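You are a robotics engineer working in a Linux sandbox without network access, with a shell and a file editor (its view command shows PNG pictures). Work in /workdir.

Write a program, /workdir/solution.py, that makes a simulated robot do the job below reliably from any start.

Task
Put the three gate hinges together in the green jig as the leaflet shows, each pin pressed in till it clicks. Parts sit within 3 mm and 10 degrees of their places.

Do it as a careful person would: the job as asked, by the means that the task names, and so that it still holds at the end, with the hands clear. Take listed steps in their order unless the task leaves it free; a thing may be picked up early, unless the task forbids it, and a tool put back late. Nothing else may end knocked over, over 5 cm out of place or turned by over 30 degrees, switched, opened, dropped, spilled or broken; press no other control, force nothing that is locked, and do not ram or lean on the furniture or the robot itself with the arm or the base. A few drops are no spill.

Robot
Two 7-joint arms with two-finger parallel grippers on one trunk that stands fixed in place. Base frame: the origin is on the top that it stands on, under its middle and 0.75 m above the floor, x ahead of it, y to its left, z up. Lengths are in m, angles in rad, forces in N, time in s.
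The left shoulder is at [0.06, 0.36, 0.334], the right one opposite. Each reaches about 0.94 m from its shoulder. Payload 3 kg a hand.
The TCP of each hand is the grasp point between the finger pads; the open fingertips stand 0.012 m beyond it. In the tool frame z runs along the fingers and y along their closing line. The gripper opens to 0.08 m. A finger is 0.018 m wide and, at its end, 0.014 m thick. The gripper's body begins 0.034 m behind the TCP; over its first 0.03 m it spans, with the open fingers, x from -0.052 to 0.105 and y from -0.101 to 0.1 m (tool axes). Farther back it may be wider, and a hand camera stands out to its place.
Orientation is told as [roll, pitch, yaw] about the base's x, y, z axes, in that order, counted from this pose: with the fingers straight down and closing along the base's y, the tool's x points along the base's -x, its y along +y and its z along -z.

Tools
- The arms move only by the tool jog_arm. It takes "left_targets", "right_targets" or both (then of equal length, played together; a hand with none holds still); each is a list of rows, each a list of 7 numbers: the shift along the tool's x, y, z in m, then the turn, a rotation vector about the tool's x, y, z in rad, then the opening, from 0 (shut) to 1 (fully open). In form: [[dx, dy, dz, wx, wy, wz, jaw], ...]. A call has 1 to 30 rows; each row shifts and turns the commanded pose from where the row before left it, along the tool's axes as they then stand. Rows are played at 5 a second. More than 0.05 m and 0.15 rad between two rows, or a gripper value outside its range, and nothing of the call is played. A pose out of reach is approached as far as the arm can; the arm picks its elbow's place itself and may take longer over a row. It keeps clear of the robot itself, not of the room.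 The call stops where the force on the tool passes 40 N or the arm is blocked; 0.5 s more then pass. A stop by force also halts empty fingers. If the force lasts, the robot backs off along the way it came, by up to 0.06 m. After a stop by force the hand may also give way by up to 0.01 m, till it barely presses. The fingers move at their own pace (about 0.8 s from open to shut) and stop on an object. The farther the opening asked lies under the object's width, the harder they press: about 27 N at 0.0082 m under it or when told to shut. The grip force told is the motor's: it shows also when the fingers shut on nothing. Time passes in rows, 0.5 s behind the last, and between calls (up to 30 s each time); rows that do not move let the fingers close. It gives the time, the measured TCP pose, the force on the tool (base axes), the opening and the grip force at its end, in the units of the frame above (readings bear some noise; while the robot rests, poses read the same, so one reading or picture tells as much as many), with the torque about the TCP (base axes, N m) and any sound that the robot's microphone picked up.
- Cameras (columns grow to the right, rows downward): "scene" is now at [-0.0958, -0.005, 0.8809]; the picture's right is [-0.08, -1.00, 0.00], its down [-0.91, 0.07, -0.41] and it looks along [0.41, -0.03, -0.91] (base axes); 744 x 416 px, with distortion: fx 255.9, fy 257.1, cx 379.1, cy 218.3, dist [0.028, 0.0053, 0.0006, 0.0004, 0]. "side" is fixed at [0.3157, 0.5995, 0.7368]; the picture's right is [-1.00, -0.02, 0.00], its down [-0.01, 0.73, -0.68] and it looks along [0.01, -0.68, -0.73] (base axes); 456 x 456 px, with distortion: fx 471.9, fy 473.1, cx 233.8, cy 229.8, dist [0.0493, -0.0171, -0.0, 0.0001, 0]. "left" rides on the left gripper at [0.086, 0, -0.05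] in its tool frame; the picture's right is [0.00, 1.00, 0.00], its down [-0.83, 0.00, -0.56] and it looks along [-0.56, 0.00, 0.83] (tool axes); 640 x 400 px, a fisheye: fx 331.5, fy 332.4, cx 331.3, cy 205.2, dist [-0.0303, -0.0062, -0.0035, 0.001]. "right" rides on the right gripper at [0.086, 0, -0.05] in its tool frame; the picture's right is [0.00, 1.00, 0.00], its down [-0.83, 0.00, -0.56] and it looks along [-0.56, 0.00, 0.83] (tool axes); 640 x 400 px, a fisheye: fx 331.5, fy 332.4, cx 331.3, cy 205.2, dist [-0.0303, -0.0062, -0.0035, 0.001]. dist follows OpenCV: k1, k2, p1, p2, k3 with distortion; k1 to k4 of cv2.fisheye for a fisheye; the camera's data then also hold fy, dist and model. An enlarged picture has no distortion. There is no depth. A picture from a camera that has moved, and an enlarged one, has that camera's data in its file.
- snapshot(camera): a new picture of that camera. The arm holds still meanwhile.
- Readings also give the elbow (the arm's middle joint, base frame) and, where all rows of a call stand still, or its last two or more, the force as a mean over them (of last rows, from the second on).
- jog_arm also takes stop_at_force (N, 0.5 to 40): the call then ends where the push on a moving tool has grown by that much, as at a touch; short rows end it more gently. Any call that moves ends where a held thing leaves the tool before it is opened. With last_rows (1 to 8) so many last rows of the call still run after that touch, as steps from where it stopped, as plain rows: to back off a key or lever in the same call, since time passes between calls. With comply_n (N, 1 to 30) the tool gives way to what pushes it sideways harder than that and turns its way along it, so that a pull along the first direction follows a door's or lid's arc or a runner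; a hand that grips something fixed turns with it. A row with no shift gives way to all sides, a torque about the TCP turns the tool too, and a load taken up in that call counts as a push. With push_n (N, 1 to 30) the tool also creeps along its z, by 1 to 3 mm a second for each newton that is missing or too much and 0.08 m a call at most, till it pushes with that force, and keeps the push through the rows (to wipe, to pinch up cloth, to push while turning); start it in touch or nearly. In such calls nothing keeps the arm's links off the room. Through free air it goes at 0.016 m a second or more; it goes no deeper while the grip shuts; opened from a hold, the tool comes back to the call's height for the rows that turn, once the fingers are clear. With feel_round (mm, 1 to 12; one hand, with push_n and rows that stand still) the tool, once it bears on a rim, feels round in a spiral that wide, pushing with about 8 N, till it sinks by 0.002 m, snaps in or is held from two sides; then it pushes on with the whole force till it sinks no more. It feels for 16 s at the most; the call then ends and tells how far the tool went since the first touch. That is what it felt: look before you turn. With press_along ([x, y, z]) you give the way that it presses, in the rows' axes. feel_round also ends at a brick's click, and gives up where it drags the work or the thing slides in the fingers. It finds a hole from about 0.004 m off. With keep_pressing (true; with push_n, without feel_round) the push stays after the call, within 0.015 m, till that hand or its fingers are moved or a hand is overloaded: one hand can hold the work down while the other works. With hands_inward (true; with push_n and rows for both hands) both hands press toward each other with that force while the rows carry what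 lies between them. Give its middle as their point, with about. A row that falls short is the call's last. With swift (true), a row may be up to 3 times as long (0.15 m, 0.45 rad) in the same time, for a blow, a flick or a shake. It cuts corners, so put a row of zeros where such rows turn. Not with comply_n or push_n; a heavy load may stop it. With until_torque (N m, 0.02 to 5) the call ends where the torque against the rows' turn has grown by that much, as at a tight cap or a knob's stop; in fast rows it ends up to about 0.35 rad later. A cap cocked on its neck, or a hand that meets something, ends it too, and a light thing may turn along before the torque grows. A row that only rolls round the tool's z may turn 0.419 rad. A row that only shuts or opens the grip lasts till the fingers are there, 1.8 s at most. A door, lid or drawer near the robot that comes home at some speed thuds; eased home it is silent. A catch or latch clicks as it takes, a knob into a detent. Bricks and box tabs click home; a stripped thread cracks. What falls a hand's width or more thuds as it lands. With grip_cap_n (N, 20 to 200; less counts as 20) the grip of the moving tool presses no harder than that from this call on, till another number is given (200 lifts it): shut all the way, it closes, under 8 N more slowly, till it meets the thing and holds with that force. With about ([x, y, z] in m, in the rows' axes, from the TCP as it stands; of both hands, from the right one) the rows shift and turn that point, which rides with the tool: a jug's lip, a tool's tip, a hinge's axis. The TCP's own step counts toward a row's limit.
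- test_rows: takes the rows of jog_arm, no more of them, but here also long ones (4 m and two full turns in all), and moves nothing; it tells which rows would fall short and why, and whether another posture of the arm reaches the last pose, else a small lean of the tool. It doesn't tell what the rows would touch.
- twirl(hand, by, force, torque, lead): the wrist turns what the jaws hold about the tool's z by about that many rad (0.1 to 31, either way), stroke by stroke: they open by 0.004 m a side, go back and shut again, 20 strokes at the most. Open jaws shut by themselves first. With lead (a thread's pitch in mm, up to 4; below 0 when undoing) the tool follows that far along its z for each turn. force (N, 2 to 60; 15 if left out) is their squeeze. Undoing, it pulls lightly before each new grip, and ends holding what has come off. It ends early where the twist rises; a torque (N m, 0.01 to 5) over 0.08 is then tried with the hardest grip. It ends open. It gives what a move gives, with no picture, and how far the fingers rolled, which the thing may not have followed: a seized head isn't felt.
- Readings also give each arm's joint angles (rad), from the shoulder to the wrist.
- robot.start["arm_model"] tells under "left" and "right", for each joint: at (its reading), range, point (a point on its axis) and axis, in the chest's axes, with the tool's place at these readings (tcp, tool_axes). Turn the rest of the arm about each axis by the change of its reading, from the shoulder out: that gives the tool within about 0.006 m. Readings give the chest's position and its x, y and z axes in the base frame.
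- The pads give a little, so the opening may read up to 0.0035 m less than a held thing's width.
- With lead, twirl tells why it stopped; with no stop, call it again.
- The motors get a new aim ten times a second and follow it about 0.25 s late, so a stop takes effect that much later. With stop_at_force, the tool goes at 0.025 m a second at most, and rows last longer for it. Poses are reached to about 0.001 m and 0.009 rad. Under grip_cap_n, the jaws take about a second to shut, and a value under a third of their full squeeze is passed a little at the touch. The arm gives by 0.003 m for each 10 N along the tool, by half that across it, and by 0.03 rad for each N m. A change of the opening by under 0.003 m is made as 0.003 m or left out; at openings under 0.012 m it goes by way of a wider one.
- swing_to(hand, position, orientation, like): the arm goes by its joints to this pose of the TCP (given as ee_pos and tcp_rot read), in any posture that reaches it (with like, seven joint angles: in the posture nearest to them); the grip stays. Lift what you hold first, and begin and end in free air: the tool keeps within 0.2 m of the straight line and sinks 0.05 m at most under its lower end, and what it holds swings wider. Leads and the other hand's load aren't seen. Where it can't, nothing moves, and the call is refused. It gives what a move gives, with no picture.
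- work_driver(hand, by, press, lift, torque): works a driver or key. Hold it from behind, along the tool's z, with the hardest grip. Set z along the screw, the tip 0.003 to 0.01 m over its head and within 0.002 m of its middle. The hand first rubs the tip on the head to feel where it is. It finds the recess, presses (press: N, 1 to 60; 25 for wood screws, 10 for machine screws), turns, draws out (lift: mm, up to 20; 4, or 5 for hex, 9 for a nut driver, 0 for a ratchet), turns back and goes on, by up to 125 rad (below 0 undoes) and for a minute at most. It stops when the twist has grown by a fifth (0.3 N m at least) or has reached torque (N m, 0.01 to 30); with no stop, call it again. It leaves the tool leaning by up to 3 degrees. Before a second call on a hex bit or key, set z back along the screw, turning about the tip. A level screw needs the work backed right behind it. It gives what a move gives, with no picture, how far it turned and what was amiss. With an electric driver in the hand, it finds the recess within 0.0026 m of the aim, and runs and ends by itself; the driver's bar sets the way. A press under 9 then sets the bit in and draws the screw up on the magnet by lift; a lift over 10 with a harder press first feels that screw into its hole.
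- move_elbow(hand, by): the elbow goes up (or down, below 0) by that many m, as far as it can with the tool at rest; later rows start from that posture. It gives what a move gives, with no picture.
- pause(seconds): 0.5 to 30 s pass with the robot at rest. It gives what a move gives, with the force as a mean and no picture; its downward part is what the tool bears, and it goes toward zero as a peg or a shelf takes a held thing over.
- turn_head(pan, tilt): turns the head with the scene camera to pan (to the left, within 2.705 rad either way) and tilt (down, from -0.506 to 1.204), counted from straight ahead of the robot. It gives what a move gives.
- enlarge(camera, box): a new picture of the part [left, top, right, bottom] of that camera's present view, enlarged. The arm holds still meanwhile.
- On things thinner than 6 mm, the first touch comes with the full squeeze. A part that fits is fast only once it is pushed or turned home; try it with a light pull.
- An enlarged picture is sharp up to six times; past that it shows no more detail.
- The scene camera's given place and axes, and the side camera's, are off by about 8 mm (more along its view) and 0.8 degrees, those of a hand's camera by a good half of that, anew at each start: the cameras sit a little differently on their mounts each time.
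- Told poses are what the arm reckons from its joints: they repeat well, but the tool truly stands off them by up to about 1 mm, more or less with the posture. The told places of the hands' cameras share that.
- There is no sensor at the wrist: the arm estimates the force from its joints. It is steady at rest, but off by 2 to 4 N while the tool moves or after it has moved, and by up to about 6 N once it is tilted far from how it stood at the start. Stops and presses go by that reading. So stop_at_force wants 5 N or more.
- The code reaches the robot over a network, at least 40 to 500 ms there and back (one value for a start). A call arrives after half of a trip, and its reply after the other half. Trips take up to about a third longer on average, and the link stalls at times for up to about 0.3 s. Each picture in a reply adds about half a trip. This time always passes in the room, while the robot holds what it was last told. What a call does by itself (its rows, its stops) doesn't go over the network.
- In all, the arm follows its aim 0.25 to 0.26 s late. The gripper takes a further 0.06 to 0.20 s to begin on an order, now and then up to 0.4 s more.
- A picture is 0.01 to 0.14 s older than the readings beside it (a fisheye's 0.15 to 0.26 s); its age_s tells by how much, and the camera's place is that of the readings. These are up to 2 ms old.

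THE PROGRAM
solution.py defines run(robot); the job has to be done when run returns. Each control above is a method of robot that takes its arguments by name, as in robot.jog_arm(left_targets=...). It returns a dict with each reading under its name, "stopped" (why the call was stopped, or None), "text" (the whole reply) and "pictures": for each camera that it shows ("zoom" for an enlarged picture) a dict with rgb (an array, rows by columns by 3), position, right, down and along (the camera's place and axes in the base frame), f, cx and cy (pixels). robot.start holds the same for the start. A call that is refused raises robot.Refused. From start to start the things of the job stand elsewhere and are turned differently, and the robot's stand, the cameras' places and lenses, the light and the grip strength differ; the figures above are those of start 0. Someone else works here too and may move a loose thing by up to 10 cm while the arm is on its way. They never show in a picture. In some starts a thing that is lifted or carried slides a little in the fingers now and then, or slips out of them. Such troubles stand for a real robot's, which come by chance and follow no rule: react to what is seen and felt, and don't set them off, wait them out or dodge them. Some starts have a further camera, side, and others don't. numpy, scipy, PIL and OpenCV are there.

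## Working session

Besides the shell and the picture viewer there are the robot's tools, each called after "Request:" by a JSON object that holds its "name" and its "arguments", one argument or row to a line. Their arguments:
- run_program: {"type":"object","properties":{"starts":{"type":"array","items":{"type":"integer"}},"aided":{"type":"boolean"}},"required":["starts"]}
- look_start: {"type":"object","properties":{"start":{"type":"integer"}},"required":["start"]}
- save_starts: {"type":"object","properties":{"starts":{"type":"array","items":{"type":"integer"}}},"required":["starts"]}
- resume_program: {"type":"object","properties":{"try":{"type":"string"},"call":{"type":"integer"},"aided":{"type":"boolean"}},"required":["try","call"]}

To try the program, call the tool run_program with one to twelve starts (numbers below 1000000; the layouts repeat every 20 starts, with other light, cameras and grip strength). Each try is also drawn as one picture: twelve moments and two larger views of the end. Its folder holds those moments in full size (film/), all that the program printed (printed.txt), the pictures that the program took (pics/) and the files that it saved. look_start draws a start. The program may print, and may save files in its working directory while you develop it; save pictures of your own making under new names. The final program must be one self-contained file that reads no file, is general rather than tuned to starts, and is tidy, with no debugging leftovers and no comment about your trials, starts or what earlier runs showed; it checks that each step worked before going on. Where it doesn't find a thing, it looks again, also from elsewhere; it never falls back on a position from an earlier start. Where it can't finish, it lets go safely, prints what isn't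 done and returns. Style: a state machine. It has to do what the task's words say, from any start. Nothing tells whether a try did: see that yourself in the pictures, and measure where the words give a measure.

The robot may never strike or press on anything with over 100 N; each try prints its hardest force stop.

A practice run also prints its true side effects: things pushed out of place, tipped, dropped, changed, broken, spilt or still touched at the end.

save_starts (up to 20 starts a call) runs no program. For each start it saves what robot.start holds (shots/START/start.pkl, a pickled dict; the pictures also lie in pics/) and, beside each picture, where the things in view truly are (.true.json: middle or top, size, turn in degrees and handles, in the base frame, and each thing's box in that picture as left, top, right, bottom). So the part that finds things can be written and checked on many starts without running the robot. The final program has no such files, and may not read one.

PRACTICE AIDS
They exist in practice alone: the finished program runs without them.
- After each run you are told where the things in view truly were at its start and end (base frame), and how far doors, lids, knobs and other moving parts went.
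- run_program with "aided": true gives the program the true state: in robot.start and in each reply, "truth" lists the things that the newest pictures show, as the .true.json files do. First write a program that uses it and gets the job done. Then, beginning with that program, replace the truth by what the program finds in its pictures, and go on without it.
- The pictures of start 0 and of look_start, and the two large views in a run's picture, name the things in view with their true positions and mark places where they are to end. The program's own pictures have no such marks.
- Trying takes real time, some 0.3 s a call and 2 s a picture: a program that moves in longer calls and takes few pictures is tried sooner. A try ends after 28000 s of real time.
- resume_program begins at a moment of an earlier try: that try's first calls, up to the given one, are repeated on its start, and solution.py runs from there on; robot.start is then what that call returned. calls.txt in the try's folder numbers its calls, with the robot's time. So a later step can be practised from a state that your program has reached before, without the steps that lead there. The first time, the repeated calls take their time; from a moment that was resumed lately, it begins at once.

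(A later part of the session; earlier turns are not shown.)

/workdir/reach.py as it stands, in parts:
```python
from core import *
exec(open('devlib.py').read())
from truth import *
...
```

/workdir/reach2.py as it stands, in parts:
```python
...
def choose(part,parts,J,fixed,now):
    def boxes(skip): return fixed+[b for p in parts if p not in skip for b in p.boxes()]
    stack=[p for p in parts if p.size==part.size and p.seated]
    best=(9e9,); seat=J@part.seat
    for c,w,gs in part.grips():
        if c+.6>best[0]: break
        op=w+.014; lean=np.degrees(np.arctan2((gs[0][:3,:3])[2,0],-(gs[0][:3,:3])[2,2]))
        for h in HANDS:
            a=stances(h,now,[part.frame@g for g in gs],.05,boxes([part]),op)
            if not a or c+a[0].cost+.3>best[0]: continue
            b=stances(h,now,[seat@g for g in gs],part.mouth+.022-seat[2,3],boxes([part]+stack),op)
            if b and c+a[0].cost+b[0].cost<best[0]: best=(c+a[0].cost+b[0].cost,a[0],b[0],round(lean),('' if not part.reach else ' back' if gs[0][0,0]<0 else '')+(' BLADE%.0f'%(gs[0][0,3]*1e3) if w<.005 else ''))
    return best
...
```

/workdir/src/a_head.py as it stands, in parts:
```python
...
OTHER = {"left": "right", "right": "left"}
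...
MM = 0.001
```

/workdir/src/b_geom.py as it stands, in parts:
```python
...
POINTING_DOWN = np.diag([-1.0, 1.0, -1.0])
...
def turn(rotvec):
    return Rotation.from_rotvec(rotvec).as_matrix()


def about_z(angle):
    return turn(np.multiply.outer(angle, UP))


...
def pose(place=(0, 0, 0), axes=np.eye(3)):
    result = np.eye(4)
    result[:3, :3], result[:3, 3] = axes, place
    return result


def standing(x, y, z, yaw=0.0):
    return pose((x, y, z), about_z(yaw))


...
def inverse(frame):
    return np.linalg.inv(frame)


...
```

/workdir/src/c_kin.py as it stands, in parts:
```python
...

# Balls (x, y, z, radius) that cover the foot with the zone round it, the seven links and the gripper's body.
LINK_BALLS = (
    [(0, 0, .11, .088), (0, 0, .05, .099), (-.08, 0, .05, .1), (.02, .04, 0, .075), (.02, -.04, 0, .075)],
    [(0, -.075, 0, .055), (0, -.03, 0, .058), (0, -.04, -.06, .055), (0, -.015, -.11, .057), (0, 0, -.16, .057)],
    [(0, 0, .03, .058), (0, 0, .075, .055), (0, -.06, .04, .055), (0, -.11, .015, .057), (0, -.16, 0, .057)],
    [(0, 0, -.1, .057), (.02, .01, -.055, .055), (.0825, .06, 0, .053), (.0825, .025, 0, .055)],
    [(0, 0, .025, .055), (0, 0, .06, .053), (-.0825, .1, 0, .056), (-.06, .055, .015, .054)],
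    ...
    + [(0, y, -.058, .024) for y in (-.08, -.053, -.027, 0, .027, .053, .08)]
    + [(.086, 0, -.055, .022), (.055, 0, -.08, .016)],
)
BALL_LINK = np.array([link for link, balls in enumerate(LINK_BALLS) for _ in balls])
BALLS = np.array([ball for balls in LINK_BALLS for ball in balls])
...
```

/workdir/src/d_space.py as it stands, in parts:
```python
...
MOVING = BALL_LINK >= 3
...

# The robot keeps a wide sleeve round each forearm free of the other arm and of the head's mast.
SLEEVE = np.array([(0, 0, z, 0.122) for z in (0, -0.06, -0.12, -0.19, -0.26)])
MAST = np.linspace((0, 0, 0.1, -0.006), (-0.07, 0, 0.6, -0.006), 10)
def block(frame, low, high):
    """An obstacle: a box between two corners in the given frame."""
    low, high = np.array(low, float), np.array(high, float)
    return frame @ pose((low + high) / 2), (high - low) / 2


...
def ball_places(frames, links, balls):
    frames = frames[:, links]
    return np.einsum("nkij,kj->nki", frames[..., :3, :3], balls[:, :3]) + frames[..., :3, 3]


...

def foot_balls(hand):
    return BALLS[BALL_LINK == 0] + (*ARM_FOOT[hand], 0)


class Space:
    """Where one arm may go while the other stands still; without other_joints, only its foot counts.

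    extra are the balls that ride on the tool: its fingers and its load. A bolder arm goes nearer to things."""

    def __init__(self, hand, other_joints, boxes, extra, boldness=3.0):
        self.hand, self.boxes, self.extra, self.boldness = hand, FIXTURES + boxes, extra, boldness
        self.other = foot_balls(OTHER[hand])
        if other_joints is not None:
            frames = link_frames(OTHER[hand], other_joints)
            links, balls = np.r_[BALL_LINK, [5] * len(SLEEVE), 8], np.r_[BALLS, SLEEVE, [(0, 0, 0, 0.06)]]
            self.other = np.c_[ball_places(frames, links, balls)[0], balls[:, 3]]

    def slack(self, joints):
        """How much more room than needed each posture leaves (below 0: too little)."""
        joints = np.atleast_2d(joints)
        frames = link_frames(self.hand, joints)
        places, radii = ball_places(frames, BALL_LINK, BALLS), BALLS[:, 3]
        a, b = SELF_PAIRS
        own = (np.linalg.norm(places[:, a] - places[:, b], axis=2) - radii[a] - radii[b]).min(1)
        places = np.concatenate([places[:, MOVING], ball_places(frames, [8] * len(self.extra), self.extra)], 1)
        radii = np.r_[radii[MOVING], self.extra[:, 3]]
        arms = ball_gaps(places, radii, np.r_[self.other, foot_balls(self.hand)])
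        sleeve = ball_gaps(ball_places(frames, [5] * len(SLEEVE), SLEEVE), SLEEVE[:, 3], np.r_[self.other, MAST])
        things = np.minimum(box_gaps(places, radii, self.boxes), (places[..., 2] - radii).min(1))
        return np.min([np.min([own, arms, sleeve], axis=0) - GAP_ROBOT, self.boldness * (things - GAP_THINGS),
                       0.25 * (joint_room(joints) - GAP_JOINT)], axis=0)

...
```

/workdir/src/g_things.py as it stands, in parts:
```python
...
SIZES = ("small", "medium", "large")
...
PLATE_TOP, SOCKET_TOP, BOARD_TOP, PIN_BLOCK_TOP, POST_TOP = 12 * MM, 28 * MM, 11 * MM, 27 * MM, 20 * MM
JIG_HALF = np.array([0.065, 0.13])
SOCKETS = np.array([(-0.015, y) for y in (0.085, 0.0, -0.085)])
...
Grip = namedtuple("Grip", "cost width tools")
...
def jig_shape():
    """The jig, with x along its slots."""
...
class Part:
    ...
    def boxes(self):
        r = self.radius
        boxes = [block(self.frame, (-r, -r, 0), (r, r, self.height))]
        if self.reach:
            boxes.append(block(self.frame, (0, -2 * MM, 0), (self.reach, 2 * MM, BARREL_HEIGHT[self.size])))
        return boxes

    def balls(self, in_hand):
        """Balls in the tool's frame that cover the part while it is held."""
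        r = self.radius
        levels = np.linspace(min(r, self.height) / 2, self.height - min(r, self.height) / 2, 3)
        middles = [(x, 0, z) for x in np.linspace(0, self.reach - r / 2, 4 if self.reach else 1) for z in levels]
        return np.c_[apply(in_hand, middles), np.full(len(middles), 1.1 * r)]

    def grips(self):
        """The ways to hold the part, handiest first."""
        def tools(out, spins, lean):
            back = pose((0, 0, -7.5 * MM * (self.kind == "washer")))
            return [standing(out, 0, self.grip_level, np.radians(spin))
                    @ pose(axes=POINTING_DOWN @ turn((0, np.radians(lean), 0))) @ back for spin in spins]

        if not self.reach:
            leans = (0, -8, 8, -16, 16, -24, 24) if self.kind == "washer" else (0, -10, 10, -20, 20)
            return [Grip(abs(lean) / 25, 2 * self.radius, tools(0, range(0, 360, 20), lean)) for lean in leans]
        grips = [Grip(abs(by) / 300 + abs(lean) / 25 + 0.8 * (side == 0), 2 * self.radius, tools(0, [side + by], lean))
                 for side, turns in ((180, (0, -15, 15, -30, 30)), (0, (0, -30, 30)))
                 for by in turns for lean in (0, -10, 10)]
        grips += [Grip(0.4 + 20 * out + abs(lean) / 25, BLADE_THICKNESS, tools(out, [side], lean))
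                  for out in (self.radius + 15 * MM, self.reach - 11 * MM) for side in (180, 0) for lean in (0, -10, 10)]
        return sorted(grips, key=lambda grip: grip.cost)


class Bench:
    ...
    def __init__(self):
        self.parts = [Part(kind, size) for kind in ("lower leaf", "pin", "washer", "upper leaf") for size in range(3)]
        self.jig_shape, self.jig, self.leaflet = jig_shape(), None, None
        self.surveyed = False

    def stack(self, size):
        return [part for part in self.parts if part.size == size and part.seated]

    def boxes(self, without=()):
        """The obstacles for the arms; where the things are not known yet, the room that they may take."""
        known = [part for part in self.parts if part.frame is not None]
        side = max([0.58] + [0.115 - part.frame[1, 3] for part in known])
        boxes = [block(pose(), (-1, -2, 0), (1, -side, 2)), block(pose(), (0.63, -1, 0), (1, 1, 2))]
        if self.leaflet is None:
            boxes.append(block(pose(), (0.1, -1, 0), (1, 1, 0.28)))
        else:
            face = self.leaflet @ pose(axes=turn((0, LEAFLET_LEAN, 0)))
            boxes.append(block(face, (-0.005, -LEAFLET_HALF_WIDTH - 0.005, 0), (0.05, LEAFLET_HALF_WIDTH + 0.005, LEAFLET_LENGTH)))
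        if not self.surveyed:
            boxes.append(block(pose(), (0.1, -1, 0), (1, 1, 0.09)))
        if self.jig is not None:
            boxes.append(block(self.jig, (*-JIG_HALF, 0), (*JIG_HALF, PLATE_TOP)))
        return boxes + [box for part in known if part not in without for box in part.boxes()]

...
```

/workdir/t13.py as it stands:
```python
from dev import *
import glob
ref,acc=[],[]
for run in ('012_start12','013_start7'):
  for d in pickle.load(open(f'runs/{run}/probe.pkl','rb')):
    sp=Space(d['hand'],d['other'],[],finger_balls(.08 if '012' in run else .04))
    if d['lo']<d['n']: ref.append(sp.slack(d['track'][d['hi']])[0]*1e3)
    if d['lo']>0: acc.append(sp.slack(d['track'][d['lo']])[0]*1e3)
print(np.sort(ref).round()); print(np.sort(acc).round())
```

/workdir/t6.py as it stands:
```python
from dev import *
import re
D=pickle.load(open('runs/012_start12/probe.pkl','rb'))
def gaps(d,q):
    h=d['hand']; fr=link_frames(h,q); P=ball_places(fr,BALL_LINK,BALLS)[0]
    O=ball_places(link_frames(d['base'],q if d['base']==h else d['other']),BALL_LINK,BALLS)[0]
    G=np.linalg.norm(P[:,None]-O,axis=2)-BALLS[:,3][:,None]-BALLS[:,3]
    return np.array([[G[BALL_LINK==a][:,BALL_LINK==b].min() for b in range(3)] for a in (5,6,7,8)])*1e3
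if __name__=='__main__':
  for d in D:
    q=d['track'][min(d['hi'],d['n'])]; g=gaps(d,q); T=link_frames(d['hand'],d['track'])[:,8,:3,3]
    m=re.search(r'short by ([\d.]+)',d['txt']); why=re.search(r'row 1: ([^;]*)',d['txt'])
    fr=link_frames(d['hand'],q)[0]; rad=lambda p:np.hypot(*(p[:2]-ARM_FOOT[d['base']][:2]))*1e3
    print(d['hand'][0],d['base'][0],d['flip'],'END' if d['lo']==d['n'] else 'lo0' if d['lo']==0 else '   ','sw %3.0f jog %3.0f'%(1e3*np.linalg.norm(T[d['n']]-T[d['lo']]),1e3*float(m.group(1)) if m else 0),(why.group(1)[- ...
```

```bash
cd /workdir && cat runs/014_start12/printed.txt | cut -c1-200
```

```text
right 16 0 none
right 16 180 [ 0.579  0.304 -0.682  2.709 -2.789 -0.501 -0.443]
  jaw 0.5 az 0 z20 r140(2 body) z35 r140(2 body) z60 r140(2 body) z85 r140(2 body) z110 r130(2 body)
  jaw 0.5 az -20 z20 r138(2 body) z35 r138(2 body) z60 r138(2 body) z85 r138(2 body) z110 r130(2 body)
  jaw 0.5 az 20 z20 r143(2 body) z35 r142(2 body) z60 r142(2 body) z85 r142(2 body) z110 r129(2 body)
  jaw 0.5 az 40 z20 r144(2 body) z35 r144(2 body) z60 r142(2 body) z85 r142(2 body) z110 r129(2 body)
right 28 180 none
right 0 180 none
left 16 0 none
left 16 180 [ 0.915  1.061  0.557  1.203 -0.248  1.066 -1.775]
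  jaw 0.5 az 0 z20 r140(2 body) z35 r140(2 body) z60 r140(2r arm) z85 r145(2r arm) z110 r119(2 body)
  jaw 0.5 az -20 z20 r119(1tched) z35 r115(1tched) z60 r109(1tched) z85 r107(1tched) z110 r108(1tched)
  jaw 0.5 az 20 z20 r143(2 body) z35 r143(2 body) z60 r143(2 body) z85 r143(2 body) z110 r120(2 body)
  jaw 0.5 az 40 z20 r144(2 body) z35 r144(2 body) z60 r144(2 body) z85 r144(2 body) z110 r128(2r arm)
left 28 180 [ 0.892  1.131  0.571  1.094 -0.061  1.176 -1.906]
  jaw 0.5 az 0 z20 r127(2 body) z35 r127(2 body) z60 r127(2 body) z85 r127(2 body) z110 r116(2 body)
  jaw 0.5 az -20 z20 r143(1tched) z35 r136(1tched) z60 r128(1tched) z85 r125(1tched) z110 r128(1tched)
  jaw 0.5 az 20 z20 r130(2 body) z35 r130(2 body) z60 r130(2 body) z85 r129(2 body) z110 r120(2r arm)
  jaw 0.5 az 40 z20 r131(2 body) z35 r131(2 body) z60 r131(2 body) z85 r130(2 body) z110 r119(2r arm)
  jaw 1.0 az 0 z20 r127(2 body) z35 r127(2 body) z60 r127(2 body) z85 r127(2 body) z110 r116(2 body)
  jaw 1.0 az -20 z20 r143(1tched) z35 r136(1tched) z60 r128(1tched) z85 r125(1tched) z110 r128(1tched)
  jaw 1.0 az 20 z20 r130(2 body) z35 r130(2 body) z60 r130(2 body) z85 r129(2 body) z110 r120(2r arm)
  jaw 1.0 az 40 z20 r131(2 body) z35 r131(2 body) z60 r131(2 body) z85 r130(2 body) z110 r119(2r arm)
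left 0 180 none
real time 46 s
```

```bash
cd /workdir && cat > t14.py <<'E'
exec(open('t10.py').read().split('def segs')[0])
extra=[]
for lean,rs in ((16,((0,.02,.140),(0,.085,.140),(0,.11,.130),(-20,.035,.138),(20,.035,.1425),(40,.035,.144),(40,.11,.129))),(28,((0,.02,.127),(0,.085,.127),(0,.11,.116),(20,.035,.130),(40,.035,.131)))):
    for az,z,r in rs:
        Rz=about_z(np.radians(az)); extra.append(pose(Rz@(r,0,z),Rz@turn((0,np.radians(lean),0))@about_z(np.pi)@POINTING_DOWN))
F=np.r_[F,extra]; A=np.r_[A,extra]
def sdf(P,p):
    d=np.stack([np.hypot(P[...,0]-p[0],P[...,1])-p[1],P[...,2]-p[2]],-1); return np.linalg.norm(np.maximum(d,0),axis=-1)+np.minimum(d.max(-1),0)
def dist(T,p):
    B=np.array([(0,y,z,p[5]) for y in np.linspace(-p[3],p[3],9) for z in (p[4],p[4]-.03)]+[(p[6],0,p[7],p[8])]+[(0,0,p[9],p[10])])
    P=np.einsum('nij,kj->nki',T[:,:3,:3],B[:,:3])+T[:,None,:3,3]; return (sdf(P,p)-B[:,3]).min(1)
def cost(p,show=False):
    ref,acc=dist(F,p),dist(A,p); R=.02
    if show: print('ref',(ref*1e3).round()); print('acc',np.sort(acc*1e3).round()[:50])
    return np.abs(ref-R).mean()+np.maximum(0,R-acc).sum()/len(ref)
for seed in range(2):
  r=differential_evolution(cost,[(-.04,.02),(.06,.13),(.08,.2),(.04,.1),(-.1,-.03),(.015,.06),(.07,.1),(-.07,-.03),(.005,.04),(-.1,-.02),(.02,.07)],maxiter=200,popsize=12,seed=seed); print(r.x,r.fun); cost(r.x,True)
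E
python3 t14.py
```

```text
25
[-0.008  0.087  0.123  0.092 -0.037  0.016  0.1   -0.068  0.02  -0.057  0.056] 0.003116638266632476
ref [20. 24. 21. 24. 22. 20. 27. 19. 20. 20. 20. 18. 19. 22. 26. 18. 20. 22. 20. 37. 19. 28. 20. 28. 26. 21. 23. 23. 18. 23. 23. 21. 19. 20. 18. 21. 21.]
acc [17. 18. 18. 18. 18. 18. 19. 19. 19. 19. 20. 20. 20. 20. 20. 20. 20. 20. 20. 20. 21. 21. 21. 21. 21. 21. 22. 22. 22. 23. 23. 23. 23. 23. 24. 24. 24. 25. 25. 25. 26. 26. 27. 27. 28. 28. 28. 28. 28.
 30.]
[-0.008  0.085  0.122  0.093 -0.037  0.017  0.096 -0.066  0.024 -0.056  0.057] 0.003147016023063736
ref [21. 24. 21. 24. 22. 20. 27. 19. 20. 20. 20. 17. 19. 21. 26. 17. 20. 22. 20. 38. 18. 28. 20. 26. 26. 21. 23. 23. 19. 23. 23. 21. 19. 20. 18. 22. 21.]
acc [17. 17. 17. 18. 18. 18. 19. 19. 19. 19. 20. 20. 20. 20. 20. 20. 20. 20. 21. 21. 21. 21. 21. 21. 21. 21. 22. 22. 22. 23. 23. 23. 23. 23. 23. 24. 24. 24. 25. 25. 26. 26. 26. 26. 27. 28. 28. 28. 29.
 29.]
```

```bash
cd /workdir && python3 - <<'E'
s=open('src/c_kin.py').read()
a=s.index("# Balls (x, y, z, radius)"); b=s.index("    [(0, -.075, 0, .055)")
s=s[:a]+"# Balls (x, y, z, radius) that cover the seven links and the gripper's body.\nLINK_BALLS = (\n"+s[b:]
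s=s.replace("    + [(.086, 0, -.055, .022), (.055, 0, -.08, .016)],","    + [(0, -.091, -.046, .014), (0, .091, -.046, .014), (-.029, 0, -.058, .024), (.029, 0, -.058, .024)]\n    + [(.096, -.012, -.045, .009), (.096, .012, -.045, .009), (.093, 0, -.064, .02), (.06, 0, -.075, .018)],")
s=s.replace("for link, balls in enumerate(LINK_BALLS) for","for link, balls in enumerate(LINK_BALLS, 1) for")
open('src/c_kin.py','w').write(s)
s=open('src/d_space.py').read()
a=s.index("def foot_balls"); b=s.index("class Space")
s=s[:a]+'''def foot_gaps(places, radii):
    """Least distance between balls and the drums that the robot keeps free round the feet of its arms."""
    out = np.hypot(places[..., 0] - FOOT_DRUM[0], np.abs(places[..., 1]) - FOOT_DRUM[1]) - FOOT_RADIUS
    return (np.hypot(np.maximum(out, 0), np.maximum(places[..., 2] - FOOT_DRUM[2], 0)) - radii).min(1)


'''+s[b:]
s=s.replace("MAST = ","FOOT_DRUM, FOOT_RADIUS = (0.052, 0.36, 0.124), 0.087\nMAST = ")
s=s.replace("# The robot keeps a wide sleeve round each forearm free of the other arm and of the head's mast.\n","# The robot keeps a wide sleeve round each forearm free of the other arm and of the head's mast.\n")
s=s.replace("without other_joints, only its foot counts","without other_joints, as if that were away")
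s=s.replace("self.other = foot_balls(OTHER[hand])","self.other = MAST")
s=s.replace("self.other = np.c_[ball_places(frames, links, balls)[0], balls[:, 3]]","self.other = np.r_[MAST, np.c_[ball_places(frames, links, balls)[0], balls[:, 3]]]")
s=s.replace("""        places = np.concatenate([places[:, MOVING], ball""","""        feet = foot_gaps(places[:, MOVING], radii[MOVING])
        places = np.concatenate([places[:, MOVING], ball""")
s=s.replace("np.r_[self.other, foot_balls(self.hand)]","self.other").replace("np.r_[self.other, MAST])","self.other)").replace("[own, arms, sleeve]","[own, feet, arms, sleeve]")
open('src/d_space.py','w').write(s)
s=open('src/g_things.py').read()
a=s.index("        def tools(out"); b=s.index("        grips = [Grip(abs(by)")
s=s[:a]+'''        def tools(out, spins, lean, short=(0, 0, 0)):
            return [standing(out, 0, self.grip_level, np.radians(spin))
                    @ pose(axes=POINTING_DOWN @ turn((0, np.radians(lean), 0))) @ pose(short) for spin in spins]

        round_about = range(0, 360, 15)
        if self.kind == "pin":
            return [Grip(abs(lean) / 25, 2 * self.radius, tools(0, round_about, lean)) for lean in (0, -10, 10, -20, 20)]
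        if self.kind == "washer":
            return [Grip(abs(lean) / 25 + 60 * out, 2 * self.radius, tools(0, round_about, lean, (out, 0, -7.5 * MM)))
                    for lean, out in ((0, 0), (-8, 0), (8, 0), (-16, 0), (16, 0), (-16, 4 * MM), (-21, 5 * MM), (-26, 5 * MM))]
'''+s[b:]
s=s.replace("self.jig_shape, self.jig, self.leaflet = jig_shape(), None, None","self.jig_shape, self.jig, self.leaflet, self.pin_block = jig_shape(), None, None, None")
s=s.replace("        if self.jig is not None:\n","        if self.pin_block is not None:\n            boxes.append(block(self.pin_block, (*-PIN_BLOCK_HALF, 0), (*PIN_BLOCK_HALF, PIN_BLOCK_TOP)))\n        if self.jig is not None:\n")
s=s.replace("JIG_HALF = np.array([0.065, 0.13])","JIG_HALF, PIN_BLOCK_HALF = np.array([0.065, 0.13]), np.array([0.09, 0.022])")
open('src/g_things.py','w').write(s)
s=open('reach2.py').read()
s=s.replace("    now={h:","    fixed.append(block(true_block(t),(-.09,-.022,0),(.09,.022,.027)))\n    now={h:")
s=s.replace("(' BLADE","(' off' if not part.reach and abs((inverse(gs[0])@(0,0,part.grip_level,1))[0])>.001 else '')+(' BLADE")
open('reach2.py','w').write(s)
open('devlib.py','a').write('''def true_block(t):
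    P=np.array([t[s+' hinge pin']['centre'][:2] for s in SIZES]); u=np.linalg.svd(P-P.mean(0))[2][0]; return standing(*P.mean(0),0,np.arctan2(u[1],u[0]))
''')
E
python3 t13.py; export OMP_NUM_THREADS=1 OPENBLAS_NUM_THREADS=1; python3 reach2.py 0 1 2 3 4 5 6 7 8 9 > r_a.txt 2>&1 & python3 reach2.py 10 11 12 13 14 15 16 17 18 19 > r_b.txt 2>&1; wait; cat r_a.txt r_b.txt
```

```text
[-29. -28. -25. -24. -21. -20. -20. -19. -19. -19. -18. -17. -17. -17. -17. -17. -16. -15. -15. -14. -13. -13. -13. -13. -12. -12. -12. -11. -11. -11. -11. -10. -10. -10. -10.  -9.  -9.  -9.  -9.
  -8.  -8.  -8.  -8.  -7.  -7.  -7.  -7.  -7.  -6.  -6.  -6.  -6.  -6.  -6.  -5.  -5.  -5.  -5.  -4.  -4.  -4.  -4.  -4.  -4.  -4.  -4.  -3.  -3.  -3.  -3.  -3.  -2.  -2.  -1.  -1.  -1.  -1.  -1.
  -1.  -1.  -0.  -0.   0.   0.   0.   1.   2.   2.   2.   2.   3.   5.   6.   8.]
[-72. -26. -26. -25. -24. -22. -21. -19. -19. -18. -18. -17. -17. -17. -17. -17. -17. -16. -16. -15. -15. -15. -15. -14. -13. -13. -13. -13. -12. -12. -11. -11. -11. -11. -11. -10. -10. -10. -10.
 -10.  -9.  -9.  -9.  -9.  -9.  -9.  -8.  -8.  -8.  -7.  -7.  -7.  -7.  -7.  -6.  -6.  -6.  -6.  -6.  -5.  -5.  -5.  -5.  -5.  -5.  -5.  -5.  -4.  -4.  -4.  -4.  -4.  -3.  -3.  -3.  -3.  -3.  -3.
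  -3.  -3.  -2.  -2.  -2.  -2.  -2.  -1.  -1.  -1.  -1.  -1.  -1.  -1.  -1.  -0.  -0.   0.   0.   1.   1.   1.   1.   1.   1.   1.   1.   1.   1.   1.   1.   2.   2.   2.   2.   2.   2.   2.   3.
   3.   3.   3.   3.   3.   3.   4.   4.   4.   4.   4.   4.   4.   5.   5.   5.   5.   5.   6.   6.   6.   6.   7.   7.   7.   7.   8.   8.  10.]
0 19s l0:R 18/50 | l1:R 19/50 | l2:R 18/18 | p0:L 20/73 | p1:L 16/95 ln-10 | p2:L 32/127 | w0:R 19/27 ln-8 f | w1:L 18/100 ln-8 | w2:L 16/63 ln-16 | u0:L 24/38 | u1:L 15/70 | u2:L 62/18
1 20s l0:R 19/22 | l1:R 16/59 | l2:R 17/80 | p0:L 42/101 | p1:L 42/104 | p2:L 42/49 | w0:L 22/68 | w1:L 30/65 | w2:L 17/49 | u0:L 24/101 | u1:L 15/96 | u2:L 50/49
2 22s l0:R 17/54 | l1:R 16/17 | l2:R 18/26 | p0:L 42/77 | p1:L 38/121 | p2:L 42/140 | w0:L 16/54 | w1:L 42/91 | w2:L 17/119 | u0:L 22/22 | u1:L 16/54 | u2:L 51/16
3 22s l0:L 20/45 | l1:R 17/22 | l2:R 35/16 | p0:L 15/48 | p1:L 15/115 | p2:L 15/120 | w0:L 16/36 ln-16 | w1:L 16/55 ln-16 | w2:L  8/54 ln-16 | u0:L 24/29 | u1:L 14/24 | u2:L 82/17
4 22s l0:R 19/15 | l1:R 15/28 ln-10 | l2:R 17/54 | p0:L 42/71 | p1:L 42/97 | p2:L 36/87 | w0:L 18/35 ln-8 | w1:L 15/17 | w2:L 18/45 | u0:L 17/70 | u1:L 14/30 | u2:L 43/63
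5 19s l0:R 18/20 ln10 | l1:R 19/63 | l2:R 16/80 | p0:L 27/91 | p1:L 29/87 | p2:L 28/38 | w0:L 14/68 | w1:L 15/60 ln-8 | w2:L 15/16 ln-8 | u0:L 22/97 | u1:L 15/87 | u2:L 58/38
6 28s l0:L 16/17 f | l1:R 13/55 ln-10 BLADE50 | l2:R 15/12 | p0:L 15/15 | p1:L 18/33 ln-20 | p2:L 15/110 | w0:R 10/22 ln-16 f off | w1:L 14/21 ln-26 off | w2:L -3/33 ln-21 off | u0:R 39/22 ln10 | u1:R 15/16 | u2:R 129/15
7 18s l0:R 18/42 | l1:R 19/75 ln-10 | l2:R 18/40 | p0:L 20/137 | p1:L 20/119 | p2:L 40/74 | w0:L 14/63 ln-8 | w1:L 15/91 | w2:L 13/52 ln-8 | u0:L 23/124 | u1:L 14/96 | u2:L 35/63
8 35s l0:L 15/54 | l1:R 21/26 | l2:R 71/28 | p0:R 29/33 ln-10 | p1:R 22/24 | p2:L 39/55 ln-10 | w0:R 18/44 ln-16 | w1:L 16/96 | w2:R 18/26 ln-8 f | u0:L 24/124 | u1:L 15/96 | u2:L 82/61
9 19s l0:R 21/32 | l1:R 15/75 | l2:R 15/80 | p0:L 18/120 | p1:L 16/78 | p2:L 39/46 | w0:L 10/36 ln-16 off | w1:L 17/52 | w2:L 16/62 ln-16 | u0:L 21/120 | u1:L 16/78 | u2:L 26/46
10 28s l0:R 16/47 | l1:R 17/20 | l2:R 28/16 | p0:L 34/128 ln-10 | p1:R 11/21 ln-10 | p2:L 42/44 | w0:L 21/35 ln-8 | w1:L 22/17 | w2:L 15/44 | u0:L 21/124 | u1:L 14/92 | u2:L 76/46
11 22s l0:R 18/51 | l1:R 13/54 | l2:R 17/32 | p0:L 42/23 | p1:L 34/57 ln-10 | p2:L 42/101 | w0:L 16/23 | w1:L 34/60 | w2:L 15/59 | u0:L 23/24 | u1:L 14/88 | u2:L 44/63
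12 20s l0:R 21/13 | l1:R 16/25 ln-10 | l2:R 17/52 | p0:L 42/88 | p1:L 42/87 | p2:L 42/87 | w0:L 15/18 | w1:L 38/17 | w2:L 18/45 | u0:L 13/38 | u1:L 15/15 | u2:L 53/63
13 26s l0:L 18/49 | l1:R 20/18 | l2:R 79/16 | p0:L 24/57 | p1:L 19/92 ln-10 | p2:L 37/103 | w0:L 17/34 ln-16 | w1:L 19/71 | w2:L 15/99 ln-8 | u0:L 22/17 | u1:L 15/38 | u2:L 103/27
14 19s l0:R 19/54 | l1:R 19/75 | l2:R 16/80 | p0:L 19/138 | p1:L 15/89 | p2:L 42/54 ln-10 | w0:L  5/55 ln-16 | w1:L 18/18 | w2:L 11/25 | u0:L 22/124 | u1:L 15/89 | u2:L 58/25
15 24s l0:R 19/19 | l1:R 15/37 BLADE50 | l2:R 18/19 ln-10 | p0:L 18/26 | p1:L 16/85 | p2:L 42/87 | w0:L 10/16 ln-16 | w1:L 19/17 | w2:L 15/43 ln-8 | u0:L 22/28 | u1:R 14/24 | u2:L 25/63
16 20s l0:R 18/54 | l1:R 15/55 | l2:R 20/45 | p0:L 42/142 | p1:L 33/83 ln-10 | p2:L 42/64 | w0:L 15/71 ln-8 | w1:L 15/91 | w2:L 16/64 | u0:L 17/124 | u1:L 14/96 | u2:R 138/43
17 22s l0:R 18/54 | l1:R 18/69 | l2:R 17/16 | p0:L 18/45 | p1:L 17/101 | p2:L 37/113 | w0:L 13/21 ln-16 | w1:L 17/96 | w2:L 16/71 ln-16 | u0:L 21/45 | u1:L 15/96 | u2:L 51/63
18 19s l0:R 19/54 | l1:R 16/75 ln-10 | l2:R 16/52 | p0:L 16/119 | p1:L 25/62 | p2:L 18/15 | w0:L 17/63 ln-8 | w1:L 15/17 ln-16 | w2:L 17/61 ln-16 | u0:L 19/119 | u1:L 14/62 | u2:L 47/15
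19 29s l0:R 18/54 | l1:R  4/30 ln-10 | l2:R 16/18 | p0:L 16/58 | p1:L 16/57 ln-10 | p2:L 15/53 | w0:R  5/32 ln-21 f off | w1:L 19/17 ln-16 | w2:L  3/62 ln-16 | u0:R 22/72 | u1:R 14/15 | u2:L 44/52
```

```bash
cd /workdir && ls && wc -l src/* *.py | tail -60 && cat build.sh
```

```text
build.sh
cam0.py
core.py
dev.py
devlib.py
dimfit.py
dimfit2.py
dimshapes.py
exp1.py
exp1run.py
exp2run.py
exp3.py
exp4.py
exp5.py
harness.py
insp.txt
inspect0.py
job1.py
kin.py
mont.py
pics
r_a.txt
r_b.txt
reach.py
reach2.py
runs
shots
solution.py
src
start0
t1.py
t10.py
t11.py
t12.py
t13.py
t14.py
t2.py
t3.py
t4.py
t5.py
t6.py
t7.py
t8.py
t9.py
truth.py
x1.py
xlib.py
xlib2.py
    14 src/a_head.py
    65 src/b_geom.py
    98 src/c_kin.py
   135 src/d_space.py
    88 src/e_rig.py
    64 src/f_shape.py
   195 src/g_things.py
   191 src/h_sight.py
   110 src/i_pilot.py
    12 cam0.py
   292 core.py
    39 dev.py
    27 devlib.py
    37 dimfit.py
    27 dimfit2.py
    36 dimshapes.py
    40 exp1.py
    29 exp1run.py
    25 exp2run.py
    61 exp3.py
    60 exp4.py
    41 exp5.py
    31 harness.py
    14 inspect0.py
   127 job1.py
    85 kin.py
    13 mont.py
    33 reach.py
    30 reach2.py
  1049 solution.py
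     7 t1.py
    22 t10.py
    11 t11.py
    20 t12.py
     9 t13.py
    17 t14.py
     6 t2.py
    10 t3.py
     9 t4.py
    18 t5.py
    14 t6.py
    10 t7.py
    11 t8.py
    16 t9.py
     7 truth.py
    13 x1.py
    37 xlib.py
    21 xlib2.py
  3326 total
#!/bin/bash
cd /workdir; cat "$@" > solution.py
```

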